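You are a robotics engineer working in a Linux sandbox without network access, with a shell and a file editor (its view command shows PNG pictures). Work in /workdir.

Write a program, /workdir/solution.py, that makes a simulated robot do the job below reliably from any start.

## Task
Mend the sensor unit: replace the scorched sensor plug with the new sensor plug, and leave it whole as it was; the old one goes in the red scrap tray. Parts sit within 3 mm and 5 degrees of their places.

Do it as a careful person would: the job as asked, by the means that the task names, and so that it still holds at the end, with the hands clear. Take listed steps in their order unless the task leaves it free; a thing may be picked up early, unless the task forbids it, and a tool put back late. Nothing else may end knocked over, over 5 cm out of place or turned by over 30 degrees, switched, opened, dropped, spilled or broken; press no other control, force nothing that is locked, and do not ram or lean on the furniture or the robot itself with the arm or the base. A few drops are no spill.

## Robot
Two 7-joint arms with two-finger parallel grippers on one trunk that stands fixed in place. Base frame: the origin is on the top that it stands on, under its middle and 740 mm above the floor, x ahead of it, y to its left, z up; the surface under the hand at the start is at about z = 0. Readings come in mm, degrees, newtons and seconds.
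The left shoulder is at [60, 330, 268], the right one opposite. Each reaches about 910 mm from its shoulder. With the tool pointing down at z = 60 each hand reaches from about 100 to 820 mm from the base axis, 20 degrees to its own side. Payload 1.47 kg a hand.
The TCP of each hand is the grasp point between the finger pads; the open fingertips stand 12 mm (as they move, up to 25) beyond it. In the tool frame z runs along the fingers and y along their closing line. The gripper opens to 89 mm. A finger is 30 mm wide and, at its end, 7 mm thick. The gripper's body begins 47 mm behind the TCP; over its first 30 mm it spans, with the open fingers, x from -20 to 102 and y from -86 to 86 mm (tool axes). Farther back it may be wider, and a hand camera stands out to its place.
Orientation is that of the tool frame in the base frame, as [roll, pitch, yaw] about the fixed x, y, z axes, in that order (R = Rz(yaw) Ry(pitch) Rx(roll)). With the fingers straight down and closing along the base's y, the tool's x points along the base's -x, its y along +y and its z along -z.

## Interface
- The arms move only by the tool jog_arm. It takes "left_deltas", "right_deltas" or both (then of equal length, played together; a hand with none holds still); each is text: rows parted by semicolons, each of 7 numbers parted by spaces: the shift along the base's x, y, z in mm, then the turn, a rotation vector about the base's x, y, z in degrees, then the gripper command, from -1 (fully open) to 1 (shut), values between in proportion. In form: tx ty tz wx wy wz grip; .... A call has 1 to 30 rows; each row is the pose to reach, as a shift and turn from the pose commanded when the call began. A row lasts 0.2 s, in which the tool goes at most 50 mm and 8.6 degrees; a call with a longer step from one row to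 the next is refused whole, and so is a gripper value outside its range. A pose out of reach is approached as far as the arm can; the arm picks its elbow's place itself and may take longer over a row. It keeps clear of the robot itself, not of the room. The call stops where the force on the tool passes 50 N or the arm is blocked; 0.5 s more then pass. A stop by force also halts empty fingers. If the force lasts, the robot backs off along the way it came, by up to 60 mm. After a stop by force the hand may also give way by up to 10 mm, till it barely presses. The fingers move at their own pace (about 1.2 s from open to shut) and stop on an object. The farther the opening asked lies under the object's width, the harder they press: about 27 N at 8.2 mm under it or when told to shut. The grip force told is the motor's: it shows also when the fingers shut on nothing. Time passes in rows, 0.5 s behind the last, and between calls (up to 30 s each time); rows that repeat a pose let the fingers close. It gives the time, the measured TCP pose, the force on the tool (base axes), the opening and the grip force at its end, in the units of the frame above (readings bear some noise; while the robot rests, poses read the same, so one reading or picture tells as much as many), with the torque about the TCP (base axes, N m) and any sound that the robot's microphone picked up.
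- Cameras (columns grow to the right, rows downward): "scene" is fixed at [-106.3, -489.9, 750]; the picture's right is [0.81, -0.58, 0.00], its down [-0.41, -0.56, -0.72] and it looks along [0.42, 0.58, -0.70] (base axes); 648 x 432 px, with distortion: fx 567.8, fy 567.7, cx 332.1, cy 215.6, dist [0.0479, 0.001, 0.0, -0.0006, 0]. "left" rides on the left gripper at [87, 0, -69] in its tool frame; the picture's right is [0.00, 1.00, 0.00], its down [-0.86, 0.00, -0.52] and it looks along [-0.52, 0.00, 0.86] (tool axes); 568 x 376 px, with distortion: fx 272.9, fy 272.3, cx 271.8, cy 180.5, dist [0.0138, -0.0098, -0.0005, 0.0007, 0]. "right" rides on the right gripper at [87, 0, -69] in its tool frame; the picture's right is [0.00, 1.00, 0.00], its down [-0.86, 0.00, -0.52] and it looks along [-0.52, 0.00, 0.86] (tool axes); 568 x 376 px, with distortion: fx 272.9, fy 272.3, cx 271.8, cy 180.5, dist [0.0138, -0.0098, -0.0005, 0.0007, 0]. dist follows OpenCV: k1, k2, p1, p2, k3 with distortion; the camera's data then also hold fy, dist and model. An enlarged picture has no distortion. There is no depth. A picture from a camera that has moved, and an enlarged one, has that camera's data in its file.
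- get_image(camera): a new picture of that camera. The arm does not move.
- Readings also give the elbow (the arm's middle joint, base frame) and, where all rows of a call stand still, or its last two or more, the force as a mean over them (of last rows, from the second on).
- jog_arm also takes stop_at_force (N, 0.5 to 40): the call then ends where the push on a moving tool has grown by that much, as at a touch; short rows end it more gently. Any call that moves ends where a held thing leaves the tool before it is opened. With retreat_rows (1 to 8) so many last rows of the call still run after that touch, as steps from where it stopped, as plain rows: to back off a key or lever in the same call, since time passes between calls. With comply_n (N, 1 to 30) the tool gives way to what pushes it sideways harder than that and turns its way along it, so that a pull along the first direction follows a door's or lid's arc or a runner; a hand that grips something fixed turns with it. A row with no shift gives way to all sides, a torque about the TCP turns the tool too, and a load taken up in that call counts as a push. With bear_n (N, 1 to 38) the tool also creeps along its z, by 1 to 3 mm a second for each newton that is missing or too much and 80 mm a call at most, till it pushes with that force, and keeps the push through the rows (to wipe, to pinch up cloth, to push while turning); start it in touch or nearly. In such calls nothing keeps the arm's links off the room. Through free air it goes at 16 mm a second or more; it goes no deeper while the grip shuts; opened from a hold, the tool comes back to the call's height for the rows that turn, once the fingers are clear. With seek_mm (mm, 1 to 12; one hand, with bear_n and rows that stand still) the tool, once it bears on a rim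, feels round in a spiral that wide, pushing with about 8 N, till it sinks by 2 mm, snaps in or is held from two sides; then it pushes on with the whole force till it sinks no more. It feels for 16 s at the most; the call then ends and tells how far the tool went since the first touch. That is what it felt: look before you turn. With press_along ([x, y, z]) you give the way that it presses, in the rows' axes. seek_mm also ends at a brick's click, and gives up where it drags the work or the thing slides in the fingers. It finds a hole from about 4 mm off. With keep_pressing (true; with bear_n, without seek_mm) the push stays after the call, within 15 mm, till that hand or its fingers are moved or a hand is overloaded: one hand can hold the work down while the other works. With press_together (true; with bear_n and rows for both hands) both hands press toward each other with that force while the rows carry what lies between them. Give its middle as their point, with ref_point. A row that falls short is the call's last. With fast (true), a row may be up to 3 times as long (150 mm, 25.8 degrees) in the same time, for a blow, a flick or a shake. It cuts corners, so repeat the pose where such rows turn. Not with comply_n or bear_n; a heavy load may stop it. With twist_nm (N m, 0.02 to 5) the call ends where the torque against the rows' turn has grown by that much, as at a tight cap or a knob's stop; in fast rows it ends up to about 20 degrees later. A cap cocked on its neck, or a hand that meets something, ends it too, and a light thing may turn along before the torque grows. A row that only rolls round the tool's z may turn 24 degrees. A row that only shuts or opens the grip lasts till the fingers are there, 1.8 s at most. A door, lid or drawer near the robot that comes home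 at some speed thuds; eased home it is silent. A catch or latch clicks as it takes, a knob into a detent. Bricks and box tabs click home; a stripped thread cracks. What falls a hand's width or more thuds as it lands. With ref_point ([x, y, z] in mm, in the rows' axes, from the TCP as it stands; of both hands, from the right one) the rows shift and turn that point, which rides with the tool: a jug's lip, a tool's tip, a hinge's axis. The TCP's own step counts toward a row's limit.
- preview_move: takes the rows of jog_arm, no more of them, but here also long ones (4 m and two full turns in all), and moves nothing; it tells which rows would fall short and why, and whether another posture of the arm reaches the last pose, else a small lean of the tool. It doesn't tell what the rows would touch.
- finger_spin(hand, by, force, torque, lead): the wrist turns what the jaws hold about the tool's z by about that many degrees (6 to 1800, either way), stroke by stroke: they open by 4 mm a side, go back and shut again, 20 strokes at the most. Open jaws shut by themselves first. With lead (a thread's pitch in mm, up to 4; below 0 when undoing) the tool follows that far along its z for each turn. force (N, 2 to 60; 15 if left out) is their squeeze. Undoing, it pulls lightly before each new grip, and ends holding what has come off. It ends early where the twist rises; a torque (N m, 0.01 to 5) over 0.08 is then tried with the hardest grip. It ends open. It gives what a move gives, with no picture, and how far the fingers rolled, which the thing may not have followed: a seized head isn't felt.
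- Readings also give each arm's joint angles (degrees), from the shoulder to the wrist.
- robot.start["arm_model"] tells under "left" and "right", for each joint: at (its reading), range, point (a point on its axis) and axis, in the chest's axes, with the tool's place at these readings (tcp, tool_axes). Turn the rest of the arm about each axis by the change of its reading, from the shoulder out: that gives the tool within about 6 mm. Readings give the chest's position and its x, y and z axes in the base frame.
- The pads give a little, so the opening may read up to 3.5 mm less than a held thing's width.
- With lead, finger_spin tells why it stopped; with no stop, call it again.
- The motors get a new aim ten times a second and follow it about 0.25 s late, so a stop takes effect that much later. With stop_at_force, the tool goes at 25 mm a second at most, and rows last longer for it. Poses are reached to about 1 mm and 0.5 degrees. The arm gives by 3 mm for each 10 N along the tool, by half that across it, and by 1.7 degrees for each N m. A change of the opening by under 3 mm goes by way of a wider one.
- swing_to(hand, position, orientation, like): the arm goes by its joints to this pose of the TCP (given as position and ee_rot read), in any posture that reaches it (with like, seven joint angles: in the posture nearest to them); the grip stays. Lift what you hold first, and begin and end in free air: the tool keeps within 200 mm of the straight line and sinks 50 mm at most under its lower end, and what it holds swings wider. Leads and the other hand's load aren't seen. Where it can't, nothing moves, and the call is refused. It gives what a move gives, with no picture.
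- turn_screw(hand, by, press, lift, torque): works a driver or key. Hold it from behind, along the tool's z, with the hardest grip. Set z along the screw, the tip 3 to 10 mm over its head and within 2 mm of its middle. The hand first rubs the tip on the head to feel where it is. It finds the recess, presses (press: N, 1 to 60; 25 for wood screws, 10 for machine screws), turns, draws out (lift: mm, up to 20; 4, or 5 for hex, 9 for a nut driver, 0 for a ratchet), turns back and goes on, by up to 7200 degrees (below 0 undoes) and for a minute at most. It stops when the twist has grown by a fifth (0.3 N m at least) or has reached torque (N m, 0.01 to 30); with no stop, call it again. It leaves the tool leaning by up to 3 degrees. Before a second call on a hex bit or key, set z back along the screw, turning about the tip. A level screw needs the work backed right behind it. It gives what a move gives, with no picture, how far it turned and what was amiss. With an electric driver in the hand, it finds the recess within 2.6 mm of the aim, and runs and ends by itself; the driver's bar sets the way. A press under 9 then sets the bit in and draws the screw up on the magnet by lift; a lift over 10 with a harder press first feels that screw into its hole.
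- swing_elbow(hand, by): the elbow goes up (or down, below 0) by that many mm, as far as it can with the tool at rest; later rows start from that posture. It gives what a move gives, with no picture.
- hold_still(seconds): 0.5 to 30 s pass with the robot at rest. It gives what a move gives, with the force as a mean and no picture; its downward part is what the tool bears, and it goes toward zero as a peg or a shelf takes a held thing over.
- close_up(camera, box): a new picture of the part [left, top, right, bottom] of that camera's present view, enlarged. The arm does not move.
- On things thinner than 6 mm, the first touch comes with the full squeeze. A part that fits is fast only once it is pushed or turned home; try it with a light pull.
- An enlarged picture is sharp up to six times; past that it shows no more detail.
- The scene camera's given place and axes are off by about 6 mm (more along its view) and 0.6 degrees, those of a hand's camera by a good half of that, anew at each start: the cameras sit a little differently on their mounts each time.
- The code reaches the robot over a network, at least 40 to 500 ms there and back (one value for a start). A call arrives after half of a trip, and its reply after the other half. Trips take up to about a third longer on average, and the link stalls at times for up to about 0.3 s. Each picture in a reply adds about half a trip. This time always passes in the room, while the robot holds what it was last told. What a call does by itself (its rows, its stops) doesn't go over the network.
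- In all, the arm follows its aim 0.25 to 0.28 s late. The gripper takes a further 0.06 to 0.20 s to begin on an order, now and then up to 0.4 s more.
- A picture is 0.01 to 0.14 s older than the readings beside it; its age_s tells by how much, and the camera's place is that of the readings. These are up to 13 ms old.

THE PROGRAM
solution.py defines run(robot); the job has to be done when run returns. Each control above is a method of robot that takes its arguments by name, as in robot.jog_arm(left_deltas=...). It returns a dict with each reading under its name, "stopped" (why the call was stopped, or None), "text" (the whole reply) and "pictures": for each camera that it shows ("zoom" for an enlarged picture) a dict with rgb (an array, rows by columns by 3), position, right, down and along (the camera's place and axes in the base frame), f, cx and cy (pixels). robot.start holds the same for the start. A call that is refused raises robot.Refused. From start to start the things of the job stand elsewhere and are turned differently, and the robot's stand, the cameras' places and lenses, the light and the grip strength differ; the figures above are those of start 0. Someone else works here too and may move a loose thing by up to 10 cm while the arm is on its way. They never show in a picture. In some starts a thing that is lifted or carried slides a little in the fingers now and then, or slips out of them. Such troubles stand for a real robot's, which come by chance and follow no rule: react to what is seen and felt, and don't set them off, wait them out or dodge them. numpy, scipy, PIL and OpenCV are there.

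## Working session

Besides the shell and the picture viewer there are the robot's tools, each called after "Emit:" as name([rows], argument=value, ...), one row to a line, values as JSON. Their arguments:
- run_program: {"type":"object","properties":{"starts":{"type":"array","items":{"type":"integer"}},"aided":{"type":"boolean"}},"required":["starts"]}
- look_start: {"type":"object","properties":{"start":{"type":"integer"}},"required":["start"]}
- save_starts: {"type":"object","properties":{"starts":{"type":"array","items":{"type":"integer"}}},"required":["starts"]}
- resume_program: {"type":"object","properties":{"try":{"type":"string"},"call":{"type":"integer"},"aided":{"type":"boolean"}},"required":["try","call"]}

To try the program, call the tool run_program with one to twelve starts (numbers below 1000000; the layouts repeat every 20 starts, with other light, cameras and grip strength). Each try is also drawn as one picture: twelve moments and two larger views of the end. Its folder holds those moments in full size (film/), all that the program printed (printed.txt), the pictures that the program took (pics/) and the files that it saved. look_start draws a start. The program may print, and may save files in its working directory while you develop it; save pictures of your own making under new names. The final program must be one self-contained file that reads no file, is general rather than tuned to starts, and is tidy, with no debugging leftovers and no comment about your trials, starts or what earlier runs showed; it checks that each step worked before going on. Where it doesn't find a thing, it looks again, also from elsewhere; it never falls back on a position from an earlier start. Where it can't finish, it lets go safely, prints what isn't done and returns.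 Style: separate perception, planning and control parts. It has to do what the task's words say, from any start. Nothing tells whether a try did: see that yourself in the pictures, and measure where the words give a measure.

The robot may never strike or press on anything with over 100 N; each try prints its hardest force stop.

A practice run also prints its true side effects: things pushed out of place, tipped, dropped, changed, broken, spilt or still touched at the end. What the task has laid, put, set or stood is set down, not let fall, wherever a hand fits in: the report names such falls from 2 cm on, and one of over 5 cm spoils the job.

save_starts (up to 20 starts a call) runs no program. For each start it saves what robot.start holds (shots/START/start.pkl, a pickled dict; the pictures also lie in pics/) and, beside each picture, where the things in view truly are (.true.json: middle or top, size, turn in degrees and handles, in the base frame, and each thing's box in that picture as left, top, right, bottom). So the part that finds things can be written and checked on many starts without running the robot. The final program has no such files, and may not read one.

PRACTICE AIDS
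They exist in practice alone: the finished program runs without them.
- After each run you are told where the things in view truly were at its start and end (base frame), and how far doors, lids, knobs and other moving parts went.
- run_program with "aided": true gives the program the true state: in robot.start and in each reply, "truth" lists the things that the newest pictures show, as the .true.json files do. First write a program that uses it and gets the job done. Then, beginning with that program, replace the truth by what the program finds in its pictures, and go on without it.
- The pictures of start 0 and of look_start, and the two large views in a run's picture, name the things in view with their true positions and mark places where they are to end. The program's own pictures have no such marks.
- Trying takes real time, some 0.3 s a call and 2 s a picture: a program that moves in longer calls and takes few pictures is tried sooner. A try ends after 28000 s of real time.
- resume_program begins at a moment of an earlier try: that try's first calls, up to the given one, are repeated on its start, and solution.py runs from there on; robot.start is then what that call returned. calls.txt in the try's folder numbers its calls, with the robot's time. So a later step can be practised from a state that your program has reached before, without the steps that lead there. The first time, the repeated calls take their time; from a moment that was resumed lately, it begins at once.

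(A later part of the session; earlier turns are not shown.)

```bash
cd /workdir; ls; ls dev shots | head -100; wc -l src/*; grep -n "balance" -A32 src/30_perception.py | head -120
```

```text
build.sh
dev
pics
runs
shots
solution.py
src
start0
tmp
dev:
base.py
e1.py
e10.py
e11.py
e12.py
e13.py
e14.py
e2.py
e3.py
e4.py
e5.py
e6.py
e7.py
e8.py
e9.py
ed.py
feat.py
final_candidate_1.py
lib.py
mont.py
p0.py
pics.py
redo.py
show.py
sum.py
sum2.sh
t1.py
t10.py
t11.py
t12.py
t13.py
t14.py
t15.py
t16.py
t17.py
t18.py
t19.py
t2.py
t20.py
t21.py
t22.py
t3.py
t4.py
t5.py
t6.py
t7.py
t8.py
t9.py
unused.py
wrap.py

shots:
0
1
10
1000
1001
1002
1003
1004
1005
1006
1007
1008
1009
1010
1011
1012
1013
1014
1015
1016
1017
1018
1019
11
12
13
14
15
16
17
18
19
2
3
4
5
6
7
8
9
  154 src/10_geometry.py
  155 src/20_models.py
  455 src/30_perception.py
  371 src/40_planning.py
  190 src/50_control.py
  435 src/60_task.py
 1760 total
46:    def balance(self, views):
47-        """Take colour cast and brightness from the table, the commonest of the bluer colours in wide views."""
48-        chroma, brightness = log_colours(np.vstack([view.rgb for view in views]))
49-        blueness = chroma[..., 1] - chroma[..., 0]
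50-        bluish = blueness > np.percentile(blueness, 80) - 0.17
51-        chroma, self.table_brightness = chroma[bluish], float(np.median(brightness[bluish]))
52-        bins = np.arange(-0.8, 0.8, 0.01)
53-        counts = ndimage.gaussian_filter(np.histogram2d(*chroma.T, bins=(bins, bins))[0], 2.0)
54-        commonest = bins[list(np.unravel_index(counts.argmax(), counts.shape))] + 0.005
55-        self.cast = (commonest - TABLE_CHROMA).astype(np.float32)
56-
57-
58-class View:
59-    """A picture, free of distortion, with the place it was taken from."""
60-
61-    def __init__(self, picture, camera, tool, opening):
62-        self.camera, self.tool, self.opening = camera, tool, opening
63-        self.focal = np.array([picture["f"], picture.get("fy", picture["f"])])
64-        self.centre = np.array([picture["cx"], picture["cy"]])
65-        rgb = np.ascontiguousarray(picture["rgb"], np.float32)
66-        if picture.get("dist") is not None:
67-            lens = np.diag([*self.focal, 1.0])
68-            lens[:2, 2] = self.centre
69-            rgb = cv2.undistort(rgb, lens, np.array(picture["dist"], float))
70-        self.rgb = rgb
71-        self.size = np.array(rgb.shape[1::-1])
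72-        self._likeness = {}
73-
74-    @property
75-    def pose(self):
76-        return self.tool @ self.camera.mount
77-
78-    def project(self, points, pose=None):
```

```bash
cd /workdir; cat src/10_geometry.py src/20_models.py
```

```text
"""Replace the scorched plug of the sensor unit and close the unit again.

Lengths are in mm, angles in degrees, forces in N. Poses are 4 x 4 matrices in the base frame.
A part's frame has its origin in the middle of its foot, z up, and -x out of its front (the side
with the cover's window and the plug's key).

The left hand does the work. Each step is a loop of: find the part in pictures, stop if it is where
it belongs, otherwise pick it up as it lies and bring it nearer to that. A part that was moved or
has slipped out of the fingers is therefore simply found and fetched again.
"""
import contextlib
import itertools
import math
from dataclasses import dataclass, replace
from functools import cached_property, lru_cache

import cv2
import numpy as np
from scipy import ndimage, optimize
from scipy.spatial.transform import Rotation


# ======================================================================================
# Geometry
# ======================================================================================

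def shift(x=0.0, y=0.0, z=0.0):
    pose = np.eye(4)
    pose[:3, 3] = x, y, z
    return pose


def turn(x=0.0, y=0.0, z=0.0):
    """The turn by the rotation vector (x, y, z)."""
    pose = np.eye(4)
    pose[:3, :3] = cv2.Rodrigues(np.radians([x, y, z]))[0]
    return pose


def nudge(step):
    """The small motion (x, y, z, turn about x, y, z)."""
    return shift(*step[:3]) @ turn(*step[3:])


def placed(pose, position):
    """A pose with the same axes at another position."""
    moved = pose.copy()
    moved[:3, 3] = position
    return moved


def apply(pose, points):
    return np.asarray(points, float) @ pose[:3, :3].T + pose[:3, 3]


def invert(pose):
    return np.linalg.inv(pose)


def rotation_between(start, end):
    """The rotation vector, in base axes, that turns one pose's axes into the other's."""
    return Rotation.from_matrix(end[:3, :3] @ start[:3, :3].T).as_rotvec(degrees=True)


def angle_between(start, end):
    return float(np.linalg.norm(rotation_between(start, end)))


def distance_between(start, end):
    return float(np.linalg.norm(end[:3, 3] - start[:3, 3]))


def between(start, end, share):
    """The pose that share of the way from start to end."""
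    axes = turn(*rotation_between(start, end) * share) @ start
    return placed(axes, start[:3, 3] + (end[:3, 3] - start[:3, 3]) * share)


def subdivide(poses, length, angle):
    """The path through the poses, without its first, in steps no longer than length and angle."""
    steps = []
    for start, end in zip(poses, poses[1:]):
        count = math.ceil(max(distance_between(start, end) / length, angle_between(start, end) / angle) - 1e-6)
        steps += [between(start, end, (step + 1) / count) for step in range(count)]
    return steps or [poses[-1]]


def heading(pose):
    """The turn about the vertical of a part or a tool, read from its y axis."""
    return math.degrees(math.atan2(-pose[0, 1], pose[1, 1]))


def slope(height):
    """The angle between the vertical and a unit vector of that height."""
    return math.degrees(math.acos(min(max(height, -1.0), 1.0)))


def wrap(angle):
    return (angle + 180.0) % 360.0 - 180.0


def directions(count):
    """Unit vectors spread evenly over all directions."""
    heights = np.linspace(-1.0, 1.0, count)
    angles = np.arange(count) * math.pi * (3.0 - math.sqrt(5.0))
    return np.column_stack([np.sqrt(1.0 - heights ** 2) * wave(angles) for wave in (np.cos, np.sin)] + [heights])


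RING = np.array([turn(z=angle)[:3, 0] for angle in range(0, 360, 30)])      # level unit vectors all round


@dataclass(frozen=True)
class Box:
    """A box of one colour, with edges rounded by bevel."""
    low: tuple
    high: tuple
    colour: str = ""
    bevel: float = 0.0

    @cached_property
    def corners(self):
        return np.array(list(itertools.product(*zip(self.low, self.high))), float)

    @cached_property
    def middle(self):
        return self.corners.mean(axis=0)

    def distance(self, points):
        """How far each point lies outside the box."""
        outside = np.maximum(np.subtract(self.low, points), np.subtract(points, self.high))
        return np.linalg.norm(np.maximum(outside, 0.0), axis=-1)

    def hides(self, eye, points):
        """Whether the box stands between the eye and each point."""
        rays = points - eye
        rays = np.where(np.abs(rays) < 1e-9, 1e-9, rays)
        near, far = (self.low - eye) / rays, (self.high - eye) / rays
        enter, leave = np.minimum(near, far).max(axis=1), np.maximum(near, far).min(axis=1)
        return (enter < leave) & (enter < 1.0) & (leave > 0.0)

    def patches(self, size):
        """The faces cut into patches of about that size: their middles, normals and areas."""
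        extent = np.subtract(self.high, self.low)
        counts = np.maximum(np.round(extent / size), 1).astype(int)
        ticks = [low + (np.arange(count) + 0.5) * length / count
                 for low, length, count in zip(self.low, extent, counts)]
        rows = []
        for axis, side in itertools.product(range(3), (-1, 1)):
            face = list(ticks)
            face[axis] = [self.high[axis] if side > 0 else self.low[axis]]
            area = np.prod(np.delete(extent / counts, axis))
            rows += [(*point, *np.eye(3)[axis] * side, area) for point in itertools.product(*face)]
        rows = np.array(rows)
        return rows[:, :3], rows[:, 3:6], rows[:, 6]


# ======================================================================================
# Models of the things and of the hand
# ======================================================================================

SIGHT_LINES = directions(800).astype(np.float32)
ON_ANY_FACE = (np.eye(4), turn(y=-90), turn(y=90), turn(x=90), turn(x=-90), turn(x=180))


@dataclass(frozen=True, eq=False)
class Surface:
    points: np.ndarray
    normals: np.ndarray
    areas: np.ndarray
    colours: np.ndarray


@dataclass(frozen=True, eq=False)
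class Part:
    """A thing made of boxes, the first of which is its body."""
    name: str
    boxes: tuple
    grain: float            # the size of the patches that stand for its surface
    marks: tuple = ()       # patches of colour on it or around it, which give no outline
    solids: tuple = ()      # what the hand must keep clear of, where that differs from the boxes
    stances: tuple = ON_ANY_FACE    # the ways it can rest on something level, upright first

    @property
    def body(self):
        return self.boxes[0]

    @cached_property
    def bare_body(self):
        return Part(self.name, (self.body,), self.grain)

    @cached_property
    def corners(self):
        return np.vstack([box.corners for box in self.boxes + self.marks])

    @cached_property
    def size(self):
        return float(np.linalg.norm(np.ptp(self.corners, axis=0)))

    @cached_property
    def surface(self):
        pieces = self.boxes + self.marks
        found = []
        for box in pieces:
            points, normals, areas = box.patches(self.grain)
            bare = areas > 0.1 * self.grain ** 2
            for other in pieces:
                bare &= other.distance(points + 0.05 * normals) > 0.0
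            found.append((points[bare], normals[bare], areas[bare], np.full(bare.sum(), box.colour)))
        return Surface(*map(np.concatenate, zip(*found)))

    @cached_property
    def telling_areas(self):
        """For each of the SIGHT_LINES, the area of each patch that shows a plain colour from there."""
        points, plain = self.surface.points, self.surface.areas * (self.surface.colours != "mixed")
        areas = np.tile(plain.astype(np.float32), (len(SIGHT_LINES), 1))
        for box in self.boxes:
            apart = box.distance(points) > 0.3
            for row, line in zip(areas, SIGHT_LINES):
                row[apart & box.hides(self.body.middle + 150.0 * line, points)] = 0.0
        return areas

    def centre(self, pose):
        return apply(pose, self.body.middle)

    def bottom(self, pose):
        return float(apply(pose, self.corners)[:, 2].min())


def plug(name, colour):
    boxes = (Box((-6, -12, 0), (6, 12, 14), colour, 1.0),
             Box((-0.25, 0.55, 14), (0.25, 10.55, 31.4), "ribbon", 0.2),
             Box((-2, 0.6, 31.4), (2, 10.4, 38), "black", 0.4))     # tab
    marks = (Box((-6.1, -12.1, 0.2), (6.1, 12.1, 4), "mixed"),      # contacts and latches
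             Box((-8.3, -6.5, 0), (-6.1, -3.5, 4.4), "mixed"))      # key
    propped_by_key = turn(y=-100)
    return Part(name, boxes, 2.0, marks, stances=(np.eye(4), propped_by_key, *ON_ANY_FACE[2:5]))


NEW_PLUG = plug("new sensor plug", "blue")
OLD_PLUG = plug("scorched sensor plug", "brown")

COVER = Part("cover", grain=4.0, boxes=(Box((-23, -30, 0), (23, 30, 52), "yellow", 0.6),), marks=(
    Box((-15, -22, 52), (15, 22, 52.1), "white"),           # label
    Box((-8, -2, 52.1), (0, 2, 52.2), "black"),             # arrow
    Box((-23.1, -3, 34), (-23, 17, 46), "black")))          # window

# The tray is red only inside, so it is known by its opening, with the outermost patches on the rim.
TRAY = Part("scrap tray", grain=5.0, boxes=(Box((-52.5, -62.5, 29.6), (52.5, 62.5, 30), "red"),), solids=(
    Box((-50, -60, 0), (50, 60, 3)),
    Box((-50, -60, 0), (-46, 60, 30)), Box((46, -60, 0), (50, 60, 30)),
    Box((-50, -60, 0), (50, -56, 30)), Box((-50, 56, 0), (50, 60, 30))))
TRAY_FLOOR = 3.0
TRAY_ROOM = Box((-46, -56, 0), (46, 56, 26))

UNIT = Part("sensor unit", grain=8.0, boxes=(
    Box((-45, -70, 0), (45, 70, 14)),                       # plate
    Box((-11, -92, 0), (11, 92, 5)),                        # ears
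    Box((-20, -50, 14), (20, 50, 27)),                      # clamps
    Box((-23, -30, 14), (23, 30, 32)),                      # housing
    Box((-20, -27, 32), (20, 27, 39.3)),                    # board
    Box((-8, -14, 39.3), (8, 14, 44.5))))                   # socket
COVER_SEAT_HEIGHT = 32.0
PLUG_SEAT_HEIGHT = 40.0

# The leaflet is known by the lower part of its sheet and the table seen around that.
LEAFLET = Part("leaflet", grain=10.0, boxes=(Box((0, -210, 0), (0.1, 210, 60), "paper"),), marks=(
    Box((0, -240, -30), (0.1, 240, 0), "table"),
    Box((0, -240, 0), (0.1, -210, 120), "table"),
    Box((0, 210, 0), (0.1, 240, 120), "table")),
    solids=(Box((-3, -215, 0), (200, 215, 300)),))
LEAFLET_LEAN = 27.0

STAND = Part("robot's stand", grain=50.0, boxes=(
    Box((-90, -50, 0), (35, 50, 60)),                       # foot of the mast
    Box((-150, -26, 60), (75, 26, 107)),                    # bracket
    Box((-50, -20, 107), (0, 20, 900)),                     # mast
    Box((0, 270, 0), (120, 390, 330)), Box((0, -390, 0), (120, -270, 330))))    # shoulders

DOWN = turn(y=180.0)        # the tool with its fingers straight down and its camera toward the robot
FULL_OPENING = 88.8
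FINGER_WIDTH = 30.0
ROUNDED_TIP = 2.0           # the end of a finger that gives no hold
WRIST_RING = 76.0 * RING + (0.0, 0.0, -247.0)
WRIST_RADIUS = 45.0         # of the arm's last bend, which lies somewhere on that ring in the tool frame


def fingertip(opening):
    """How far the fingertips stand beyond the TCP."""
    return float(np.interp(opening, (0, 13, 27, 45, 67, 89), (24.6, 25.3, 25.2, 23.7, 19.6, 12.4)))


def fingers(opening):
    """Both fingers in the tool frame, each as pad, backing, knuckle and link."""
    tip, boxes = fingertip(opening), []
    for half_width, inner, outer, back, front in ((15, 0, 7, 55, 0), (13, 0, 13, 55, 12),
                                                  (15, 6, 24, 62, 44), (15, 10, 40, 80, 58)):
        for side in (-1, 1):
            low, high = sorted((side * (opening / 2 + inner), side * (opening / 2 + outer)))
            boxes.append(Box((-half_width, low, tip - back), (half_width, high, tip - front)))
    return boxes


def hand_body(opening):
    """The hand behind the fingers, in the tool frame."""
    span = 52.0 + 0.4 * opening
    return [Box((-15, -span, -85), (15, span, -42)),        # linkages
            Box((-20, -50, -77), (20, 50, -47)),            # palm
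            Box((20, -20, -115), (104, 20, -47)),           # camera
            Box((-55, -55, -290), (48, 55, -77))]           # motor and wrist
```

```bash
cd /workdir; cat src/30_perception.py
```

```text
# ======================================================================================
# Perception
# ======================================================================================

# Colours are told apart in the plane of log(red / green) and log(blue / green).
TABLE_CHROMA = np.array([-0.20, 0.12])
HUES = {                    # hue, its spread, least and most saturation
    "red": (-5, 20, 0.25, 9.0),
    "brown": (-48, 24, 0.14, 9.0),
    "ribbon": (-55, 30, 0.12, 9.0),
    "yellow": (-78, 18, 0.25, 9.0),
    "blue": (148, 22, 0.37, 9.0),
    "table": (149, 40, 0.10, 0.42),
}
WHEN_DARK = {"ribbon": 0.6, "brown": 0.0}   # the likeness of a dark pixel to colours that may look black
CONTRASTS = {               # the mix of log(red, green, blue) in which a colour stands out at an edge
    "yellow": (1, 0, -1), "brown": (1, 0, -1), "ribbon": (0.3, 0, -1),
    "blue": (-1, 0, 1), "black": (-0.3, -0.3, -0.4),
}


def log_colours(rgb):
    """Chroma (two channels) and brightness of each pixel."""
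    levels = np.log(cv2.GaussianBlur(rgb, (0, 0), 0.7) + 4.0)
    return levels[..., ::2] - levels[..., 1:2], levels.max(axis=-1)


def told_pose(picture):
    pose = shift(*picture["position"])
    axes = np.column_stack([picture[name] for name in ("right", "down", "along")])
    pose[:3, :3] = Rotation.from_matrix(axes).as_matrix()
    return pose


class Camera:
    """What is known of the hand camera: its pose on the tool, and how the table looks to it."""

    def __init__(self, picture, tool):
        self.told_mount = invert(tool) @ told_pose(picture)
        self.mount = self.told_mount
        self.cast = np.zeros(2, np.float32)
        self.table_brightness = 0.0

    def balance(self, views):
        """Take colour cast and brightness from the table, the commonest of the bluer colours in wide views."""
        chroma, brightness = log_colours(np.vstack([view.rgb for view in views]))
        blueness = chroma[..., 1] - chroma[..., 0]
        bluish = blueness > np.percentile(blueness, 80) - 0.17
        chroma, self.table_brightness = chroma[bluish], float(np.median(brightness[bluish]))
        bins = np.arange(-0.8, 0.8, 0.01)
        counts = ndimage.gaussian_filter(np.histogram2d(*chroma.T, bins=(bins, bins))[0], 2.0)
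        commonest = bins[list(np.unravel_index(counts.argmax(), counts.shape))] + 0.005
        self.cast = (commonest - TABLE_CHROMA).astype(np.float32)


class View:
    """A picture, free of distortion, with the place it was taken from."""

    def __init__(self, picture, camera, tool, opening):
        self.camera, self.tool, self.opening = camera, tool, opening
        self.focal = np.array([picture["f"], picture.get("fy", picture["f"])])
        self.centre = np.array([picture["cx"], picture["cy"]])
        rgb = np.ascontiguousarray(picture["rgb"], np.float32)
        if picture.get("dist") is not None:
            lens = np.diag([*self.focal, 1.0])
            lens[:2, 2] = self.centre
            rgb = cv2.undistort(rgb, lens, np.array(picture["dist"], float))
        self.rgb = rgb
        self.size = np.array(rgb.shape[1::-1])
        self._likeness = {}

    @property
    def pose(self):
        return self.tool @ self.camera.mount

    def project(self, points, pose=None):
        local = apply(invert(self.pose if pose is None else pose), points)
        return local[..., :2] / np.maximum(local[..., 2:], 1.0) * self.focal + self.centre

    def frames(self, points):
        """Whether each point lies within the picture."""
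        pixels = self.project(points)
        return ((pixels > 4) & (pixels < self.size - 5)).all(axis=-1)

    def ray(self, pixel):
        direction = self.pose[:3, :3] @ np.append((pixel - self.centre) / self.focal, 1.0)
        return direction / np.linalg.norm(direction)

    def point_at(self, pixel, height):
        """Where the pixel's line of sight comes down to that height."""
        eye, ray = self.pose[:3, 3], self.ray(pixel)
        return eye + ray * (height - eye[2]) / min(ray[2], -0.05)

    def scale_at(self, point):
        """Pixels to the mm at that point."""
        return self.focal[0] / max(apply(invert(self.pose), point)[2], 1.0)

    def sample(self, image, pixels):
        column, row = np.moveaxis(np.clip(np.round(pixels), 0, self.size - 1).astype(int), -1, 0)
        return image[row, column]

    @cached_property
    def unblocked(self):
        """1 where the room is seen, 0 on the fingers and on the picture's border."""
        mask = np.zeros(self.rgb.shape[:2], np.uint8)
        mask[2:-2, 2:-2] = 1
        for box in fingers(self.opening):
            pixels = self.project(box.corners, self.camera.mount)
            cv2.fillConvexPoly(mask, cv2.convexHull(np.round(pixels).astype(np.int32)), 0)
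        return mask

    def likeness(self, colour):
        """Per pixel: from 1 where it has the colour to -1 where it has not; 0 where nothing is seen."""
        if colour not in self._likeness:
            self._likeness[colour] = (np.clip(self._margin(colour), -1, 1) * self.unblocked).astype(np.float32)
        return self._likeness[colour]

    def _margin(self, colour):
        chroma, brightness = log_colours(self.rgb)
        red, blue = np.moveaxis(chroma - self.camera.cast, -1, 0)
        saturation = np.hypot(red, blue)
        small = cv2.resize(brightness, None, fx=0.1, fy=0.1, interpolation=cv2.INTER_AREA)
        darker = cv2.resize(ndimage.median_filter(small, 11), tuple(self.size)) - brightness
        black = np.maximum(darker - 0.3, self.camera.table_brightness - brightness - 0.8) / 0.15
        if colour == "mixed":
            return np.zeros_like(black)
        if colour == "black":
            return black
        if colour == "white":
            return (0.2 - saturation) / 0.05
        if colour == "paper":
            return -self._margin("table")
        hue, spread, least, most = HUES[colour]
        off_hue = np.abs(wrap(np.degrees(np.arctan2(blue, red)) - hue))
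        margin = np.minimum((spread - off_hue) / 6.0, np.minimum(saturation - least, most - saturation) / 0.06)
        margin = np.maximum(margin, np.minimum(black, WHEN_DARK.get(colour, -1.0)))
        glare = np.minimum(-darker - 0.15, 0.3 - saturation) / 0.05
        return np.maximum(margin, np.minimum(glare, 0.0))


def blobs(part, view, point):
    """The middle pixel and area (mm2, were it at the point) of each patch in the part's colour, largest first."""
    labels, count = ndimage.label(ndimage.binary_fill_holes(view.likeness(part.body.colour) > 0.0))
    if not count:
        return []
    numbers = np.arange(1, count + 1)
    areas = ndimage.sum(labels > 0, labels, numbers) / view.scale_at(point) ** 2
    smallest_face = part.body.patches(1e3)[2].min()
    numbers = sorted(numbers[areas > 0.2 * smallest_face], key=lambda number: -areas[number - 1])
    middles = ndimage.center_of_mass(labels > 0, labels, numbers)
    return [(np.array(middle[::-1]), areas[number - 1]) for middle, number in zip(middles, numbers)]


def sightings(part, view, height):
    """Points, at about that height, where the view shows something of the part's colour."""
    middle = view.point_at(view.centre, height)
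    return [view.point_at(pixel, height) for pixel, _ in blobs(part, view, middle)]


def triangulate(views, pixels):
    """The point nearest to the lines of sight of one pixel in each view."""
    across = [np.eye(3) - np.outer(view.ray(pixel), view.ray(pixel)) for view, pixel in zip(views, pixels)]
    return np.linalg.lstsq(sum(across), sum(a @ view.pose[:3, 3] for a, view in zip(across, views)), rcond=None)[0]


def agreement(part, views, poses):
    """How well the views show the part's colours at each pose: the area that agrees, and its share."""
    surface = part.surface
    colours, colour_of = np.unique(surface.colours, return_inverse=True)
    points, normals = surface.points.astype(np.float32).T, surface.normals.astype(np.float32).T
    agreed, seen = np.zeros(len(poses)), np.zeros(len(poses))
    for view in views:
        local = (invert(view.pose) @ poses).astype(np.float32)
        axes, origins = local[:, :3, :3], local[:, :3, 3:]
        x, y, z = np.moveaxis(axes @ points + origins, 1, 0)
        z = np.maximum(z, 1.0)
        eyes = -(np.swapaxes(axes, 1, 2) @ origins)[..., 0]
        areas = part.telling_areas[((eyes - part.body.middle) @ SIGHT_LINES.T).argmax(axis=1)]
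        weights = np.maximum(eyes @ normals - (points * normals).sum(axis=0), 0.0) * areas / z ** 3
        columns = np.clip(x / z * view.focal[0] + view.centre[0] + 0.5, 0, view.size[0] - 1).astype(int)
        rows = np.clip(y / z * view.focal[1] + view.centre[1] + 0.5, 0, view.size[1] - 1).astype(int)
        likeness = np.stack([view.likeness(colour) for colour in colours])[colour_of, rows, columns]
        agreed += (weights * likeness).sum(axis=1)
        seen += (weights * np.maximum(np.abs(likeness), 0.5)).sum(axis=1)
    return agreed, agreed / np.maximum(seen, 1e-12)


def match(part, views, poses, spread, stages=4, trials=480):
    """The pose that agrees best with the views, by a random search from the given poses.

    spread gives the first steps along and about the base's axes. Each stage of four rounds halves
    the number of rival poses, down to three. Returns the pose and its share.
    """
    random = np.random.default_rng(0)
    poses = np.array(poses)
    scores = agreement(part, views, poses)[0]
    for number in range(4 * stages):
        best = np.argsort(-scores)[:3 * 2 ** (stages - 1 - number // 4)]
        poses, scores = poses[best], scores[best]
        tried = np.repeat(poses, trials // len(poses), axis=0)
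        steps = random.normal(size=(len(tried), 6)) * spread * 0.075 ** (number / (4 * stages))
        steps *= random.random(steps.shape) < 0.6
        centres = tried[:, :3, :3] @ part.body.middle + tried[:, :3, 3] + steps[:, :3]
        tried[:, :3, :3] = Rotation.from_rotvec(steps[:, 3:], degrees=True).as_matrix() @ tried[:, :3, :3]
        tried[:, :3, 3] = centres - tried[:, :3, :3] @ part.body.middle
        results = agreement(part, views, tried)[0].reshape(len(poses), -1)
        winners = tried.reshape(len(poses), -1, 4, 4)[np.arange(len(poses)), results.argmax(axis=1)]
        better = results.max(axis=1) > scores
        poses[better], scores[better] = winners[better], results.max(axis=1)[better]
    pose = poses[scores.argmax()]
    return pose, share_of(part, views, pose)


def share_of(part, views, pose):
    return float(agreement(part, views, pose[None])[1][0])


def outline(part, eye):
    """Points on the part's outline as seen from the eye: place, direction, outward direction, contrast."""
    rows = []
    for box in part.boxes:
        low, high = np.add(box.low, box.bevel), np.subtract(box.high, box.bevel)
        for axis, side_a, side_b in itertools.product(range(3), (-1, 1), (-1, 1)):
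            a, b = (axis + 1) % 3, (axis + 2) % 3
            start = low.copy()
            start[a] = high[a] if side_a > 0 else low[a]
            start[b] = high[b] if side_b > 0 else low[b]
            sight, length = eye - start, high[axis] - low[axis]
            count = int(length / (0.6 * part.grain))
            if count < 1 or (sight[a] * side_a > 0) == (sight[b] * side_b > 0):
                continue
            along = np.eye(3)[axis]
            outward = np.cross(along, sight)
            outward *= np.sign(outward[a] * side_a + outward[b] * side_b) / np.linalg.norm(outward)
            spots = ((np.arange(count) + 0.5) / count * 0.85 + 0.075) * length
            points = start + outward * box.bevel + np.outer(spots, along)
            nearer = points + 0.3 * sight / np.linalg.norm(sight)
            seen = np.ones(count, bool)
            for mark in part.marks:
                seen &= mark.distance(points) > 0.0
            for other, aside in itertools.product(part.boxes, (-0.5, 0.5)):
                if other is not box:
                    seen &= ~other.hides(eye, nearer + outward * aside)
            rows += [(*point, *along, *outward, *CONTRASTS[box.colour]) for point in points[seen]]
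    return np.hsplit(np.array(rows), 4)


class Edges:
    """The edges that a view shows within reach (mm) of a part's outline."""

    def __init__(self, part, view, pose, reach):
        points, along, outward, contrasts = outline(part, apply(invert(pose), view.pose[:3, 3]))
        pixels = view.project(apply(pose, points))
        tangents = view.project(apply(pose, points + 0.1 * along)) - pixels
        tangents /= np.linalg.norm(tangents, axis=1, keepdims=True)
        normals = tangents[:, ::-1] * (1, -1)
        normals *= np.sign((normals * (view.project(apply(pose, points + 0.1 * outward)) - pixels))
                           .sum(axis=1, keepdims=True))

        reach = max(round(reach * view.scale_at(part.centre(pose))), 3)
        steps = np.arange(-reach - 4, reach + 4.01, 0.5)
        grid = (pixels[:, None, None] + steps[:, None, None] * normals[:, None, None]
                + np.arange(-3, 4)[:, None] * tangents[:, None, None])
        profiles = cv2.remap(view.rgb, grid.astype(np.float32).reshape(len(points), -1, 2), None, cv2.INTER_LINEAR,
                             borderMode=cv2.BORDER_REPLICATE).reshape(len(points), len(steps), 7, 3).mean(axis=2)
        kernel = np.arange(-8, 9) * np.exp(-np.arange(-8, 9) ** 2 / 18.0)
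        levels = np.einsum("nsc,nc->ns", np.log(profiles + 6.0), contrasts)
        drops = ndimage.correlate1d(levels, -kernel / kernel[9:].sum(), axis=1)[:, 8:-8]
        best = (drops * np.exp(-0.5 * (steps[8:-8] / reach) ** 2)).argmax(axis=1)

        # The edge lies where the colours of its two sides are mixed half and half.
        each = np.arange(len(points))
        window = profiles[each[:, None], best[:, None] + 8 + np.arange(-6, 7)]
        outside = window[:, -2:].mean(axis=1)
        change = window[:, :2].mean(axis=1) - outside
        mix = np.einsum("nsc,nc->ns", window - outside[:, None], change) / ((change ** 2).sum(axis=1)[:, None] + 1e-6)
        offsets = steps[best + 8] + (np.clip(mix, 0, 1).sum(axis=1) - 6.5) * 0.5

        inside = view.frames(apply(pose, points))
        good = inside & (drops[each, best] > 0.1) & (best > 0) & (best < drops.shape[1] - 1)
        self.view, self.points, self.normals = view, points[good], normals[good]
        self.pixels = (pixels + offsets[:, None] * normals)[good]
        self.share = good.sum() / max(inside.sum(), 1)

    def misfit(self, pose, camera_pose=None):
        """How many pixels the outline at that pose lies outside each edge."""
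        return ((self.view.project(apply(pose, self.points), camera_pose) - self.pixels) * self.normals).sum(axis=1)


def tempered(misfits, scale):
    """Misfits for a least-squares fit, with those far beyond scale (pixels) counting for little."""
    return np.sign(misfits) * scale * np.sqrt(np.log1p((misfits / scale) ** 2))


def edge_support(part, view, pose):
    """The share of the part's outline that lies right on an edge in the view."""
    edges = Edges(part, view, pose, 0.8)
    off = edges.misfit(pose) / view.scale_at(part.centre(pose))
    return edges.share * float(np.exp(-(off / 0.4) ** 2).sum()) / max(len(off), 1)


def merit(part, views, pose):
    """How well a pose fits the views, by colours and by edges; 2 at best."""
    return share_of(part, views, pose) + float(np.mean([edge_support(part, view, pose) for view in views]))


def refine(part, views, pose, slack, reaches=(2.5, 1.5, 0.8, 0.8)):
    """Move the pose, by about slack along and about its own axes, till the outline lies on the edges."""
    pivot = shift(*part.body.middle)

    def moved(step):
        return pose @ pivot @ nudge(step * slack) @ invert(pivot)

    def misfit(step):
        return np.concatenate([tempered(found.misfit(moved(step)), reach) for found in edges] + [step])

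    step = np.zeros(6)
    for reach in reaches:
        edges = [Edges(part, view, moved(step), reach) for view in views]
        step = optimize.least_squares(misfit, step).x
    return moved(step)


LEAST_SHARE = 0.4           # of a part's colours that must agree for it to count as seen
LEAST_MERIT = 0.9           # of a pose that is worth trying
SURE_MERIT = 1.3            # of a pose that needs no second look
FREE_SLACK = np.array([3, 3, 3, 8, 8, 8])


def poses_at(part, centre, stances, turn_step=15):
    """Poses with the part's body at centre, in each of the stances and facing all ways."""
    return [shift(*centre) @ turn(z=yaw) @ stance @ shift(*-part.body.middle)
            for stance in stances for yaw in range(0, 360, turn_step)]


def levelled(part, pose):
    """The pose tipped about the body's middle into the nearest stance."""
    up = max((pose[:3, :3] @ stance[2, :3] for stance in part.stances), key=lambda vector: vector[2])
    hinge = np.cross(up, (0, 0, 1))
    centre = shift(*part.centre(pose))
    return centre @ turn(*hinge * slope(up[2]) / max(np.linalg.norm(hinge), 1e-9)) @ invert(centre) @ pose


def locate_standing(part, view, spots):
    """The rough pose and share of a part that stands upright with its body at one of the spots."""
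    poses = [pose for spot in spots[:20] for pose in poses_at(part, spot, part.stances[:1], 30)]
    if not poses:
        return None, -1.0
    return match(part, [view], poses, np.array([part.grain, part.grain, 0, 0, 0, 10]), trials=240)


def locate_leaflet(views):
    """The pose of the leaflet's sheet, from wide views; None if there is none."""
    poses = [shift(x, y) @ turn(z=yaw) @ turn(y=LEAFLET_LEAN)
             for x in range(240, 620, 20) for y in range(-300, 360, 30) for yaw in range(-30, 31, 10)]
    pose, share = match(LEAFLET, views, poses, np.array([8, 12, 0, 0, 0, 3]))
    return pose if share > LEAST_SHARE else None


def pinpoint(part, views, point):
    """About where close views of the point show the part's body; None if one of them does not."""
    pixels = []
    for view in views:
        found = blobs(part, view, point)
        if not found:
            return None
        aside = [np.linalg.norm(pixel - view.project(point)) / view.scale_at(point) for pixel, _ in found]
        pixels.append(max(zip(found, aside), key=lambda f: math.sqrt(f[0][1]) - 0.3 * f[1])[0][0])
    return np.clip(triangulate(views, pixels), (-math.inf, -math.inf, 5.0), (math.inf, math.inf, 90.0))


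def poses_by_body(part, views, point):
    """The poses that fit the part's body alone; its dark bits mislead where the ground is dark too."""
    stances = [turn(x=roll) @ turn(y=pitch) for roll in (0, 30, 60, 90) for pitch in (0, 45, 90, 135)]
    spread = np.array([part.grain] * 3 + [10, 10, 10])
    body, _ = match(part.bare_body, views, poses_at(part, point, stances), spread, stages=5)
    middle = refine(part.bare_body, views, body, FREE_SLACK) @ shift(*part.body.middle)
    return [refine(part, views, middle @ turn(y=pitch) @ turn(z=yaw) @ shift(*-part.body.middle), FREE_SLACK)
            for pitch in (0, 90, 180, 270) for yaw in (0, 180)]


def locate(part, views, point, expected):
    """The pose and merit of a part that lies anyhow with its body at about the point.

    Of poses that fit about equally well, the expected one is preferred, then one that rests level.
    """
    def refine_level(pose):
        return refine(part, views, pose, FREE_SLACK * (1, 1, 1, *np.abs(pose[2, :3])))

    def best(rivals):
        pose = facing(part, views, max(rivals, key=lambda rival: merit(part, views, rival[0]) + rival[1])[0])
        seen = min(share_of(part, [view], pose) for view in views) > LEAST_SHARE and part.bottom(pose) > -3.0
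        return pose, merit(part, views, pose) * seen

    steps = [part.grain] * 3
    free, _ = match(part, views, poses_at(part, point, part.stances), np.array(steps + [10, 10, 10]), stages=6)
    free = refine(part, views, free, FREE_SLACK)
    level, _ = match(part, views, [levelled(part, free)], np.array(steps + [0, 0, 5]), trials=160)
    rivals = [(free, 0.0), (refine_level(level), 0.08)]
    if np.linalg.norm(part.centre(expected) - point) < 20.0:
        rivals.append((refine_level(levelled(part, expected)), 0.1))
    pose, fit = best(rivals)
    if fit < SURE_MERIT + 0.1:
        return best(rivals + [(pose, 0.0) for pose in poses_by_body(part, views, point)])
    return pose, fit


def is_still_at(part, view, pose):
    """Whether the view shows the part where it was measured."""
    found = refine(part, [view], pose, np.array([1.0, 1.0, 1.0, 1.0, 1.0, 1.0]), (1.5, 0.8))
    return distance_between(found, pose) < 2.0 and merit(part, [view], found) > 0.6


def locate_held(part, view, expected):
    """The pose of a part between the fingers, down which it may have slid; None if it is not seen."""
    slack = np.array([0.1, 0.3, 2.0, 0.3, 0.7, 0.3])
    poses = [refine(part, [view], expected @ shift(z=-slide), slack, (1.2, 0.8)) for slide in range(-2, 11, 2)]
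    pose = facing(part, [view], max(poses, key=lambda pose: merit(part, [view], pose)))
    return pose if share_of(part, [view], pose) > LEAST_SHARE else None


def calibrate(camera, views, guess):
    """Find how the camera really sits on the tool, from views all round the seated cover.

    Returns the cover's pose, or None if the views do not fit one cover.
    """
    def posed(step):
        return (camera.told_mount @ nudge(step[:6] * (3, 3, 5, 0.4, 0.4, 0.4)),
                guess @ nudge([step[6], step[7], 0, 0, 0, step[8]]))

    def misfit(step):
        mount, pose = posed(step)
        return np.concatenate([tempered(found.misfit(pose, found.view.tool @ mount), 0.7) for found in edges]
                              + [step[:6]])

    edges = []
    for view in views:
        pose, _ = match(COVER, [view], [guess], np.array([5, 5, 3, 0, 0, 4]), trials=120)
        edges.append(Edges(COVER, view, refine(COVER, [view], pose, np.array([4, 4, 4, 0.5, 0.5, 3])), 0.8))
    step = np.zeros(9)
    for _ in range(2):
        step = optimize.least_squares(misfit, step).x
        camera.mount, cover = posed(step)
        edges = [Edges(COVER, view, cover, 0.8) for view in views]
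    if min(found.share for found in edges) < 0.5 or np.median(np.abs(misfit(step))) > 0.75:
        camera.mount = camera.told_mount
        return None
    return facing(COVER, views, cover)


def facing(part, views, pose):
    """The pose or the one turned half round, whichever the views show."""
    return max((pose, pose @ turn(z=180)), key=lambda candidate: merit(part, views, candidate))
```

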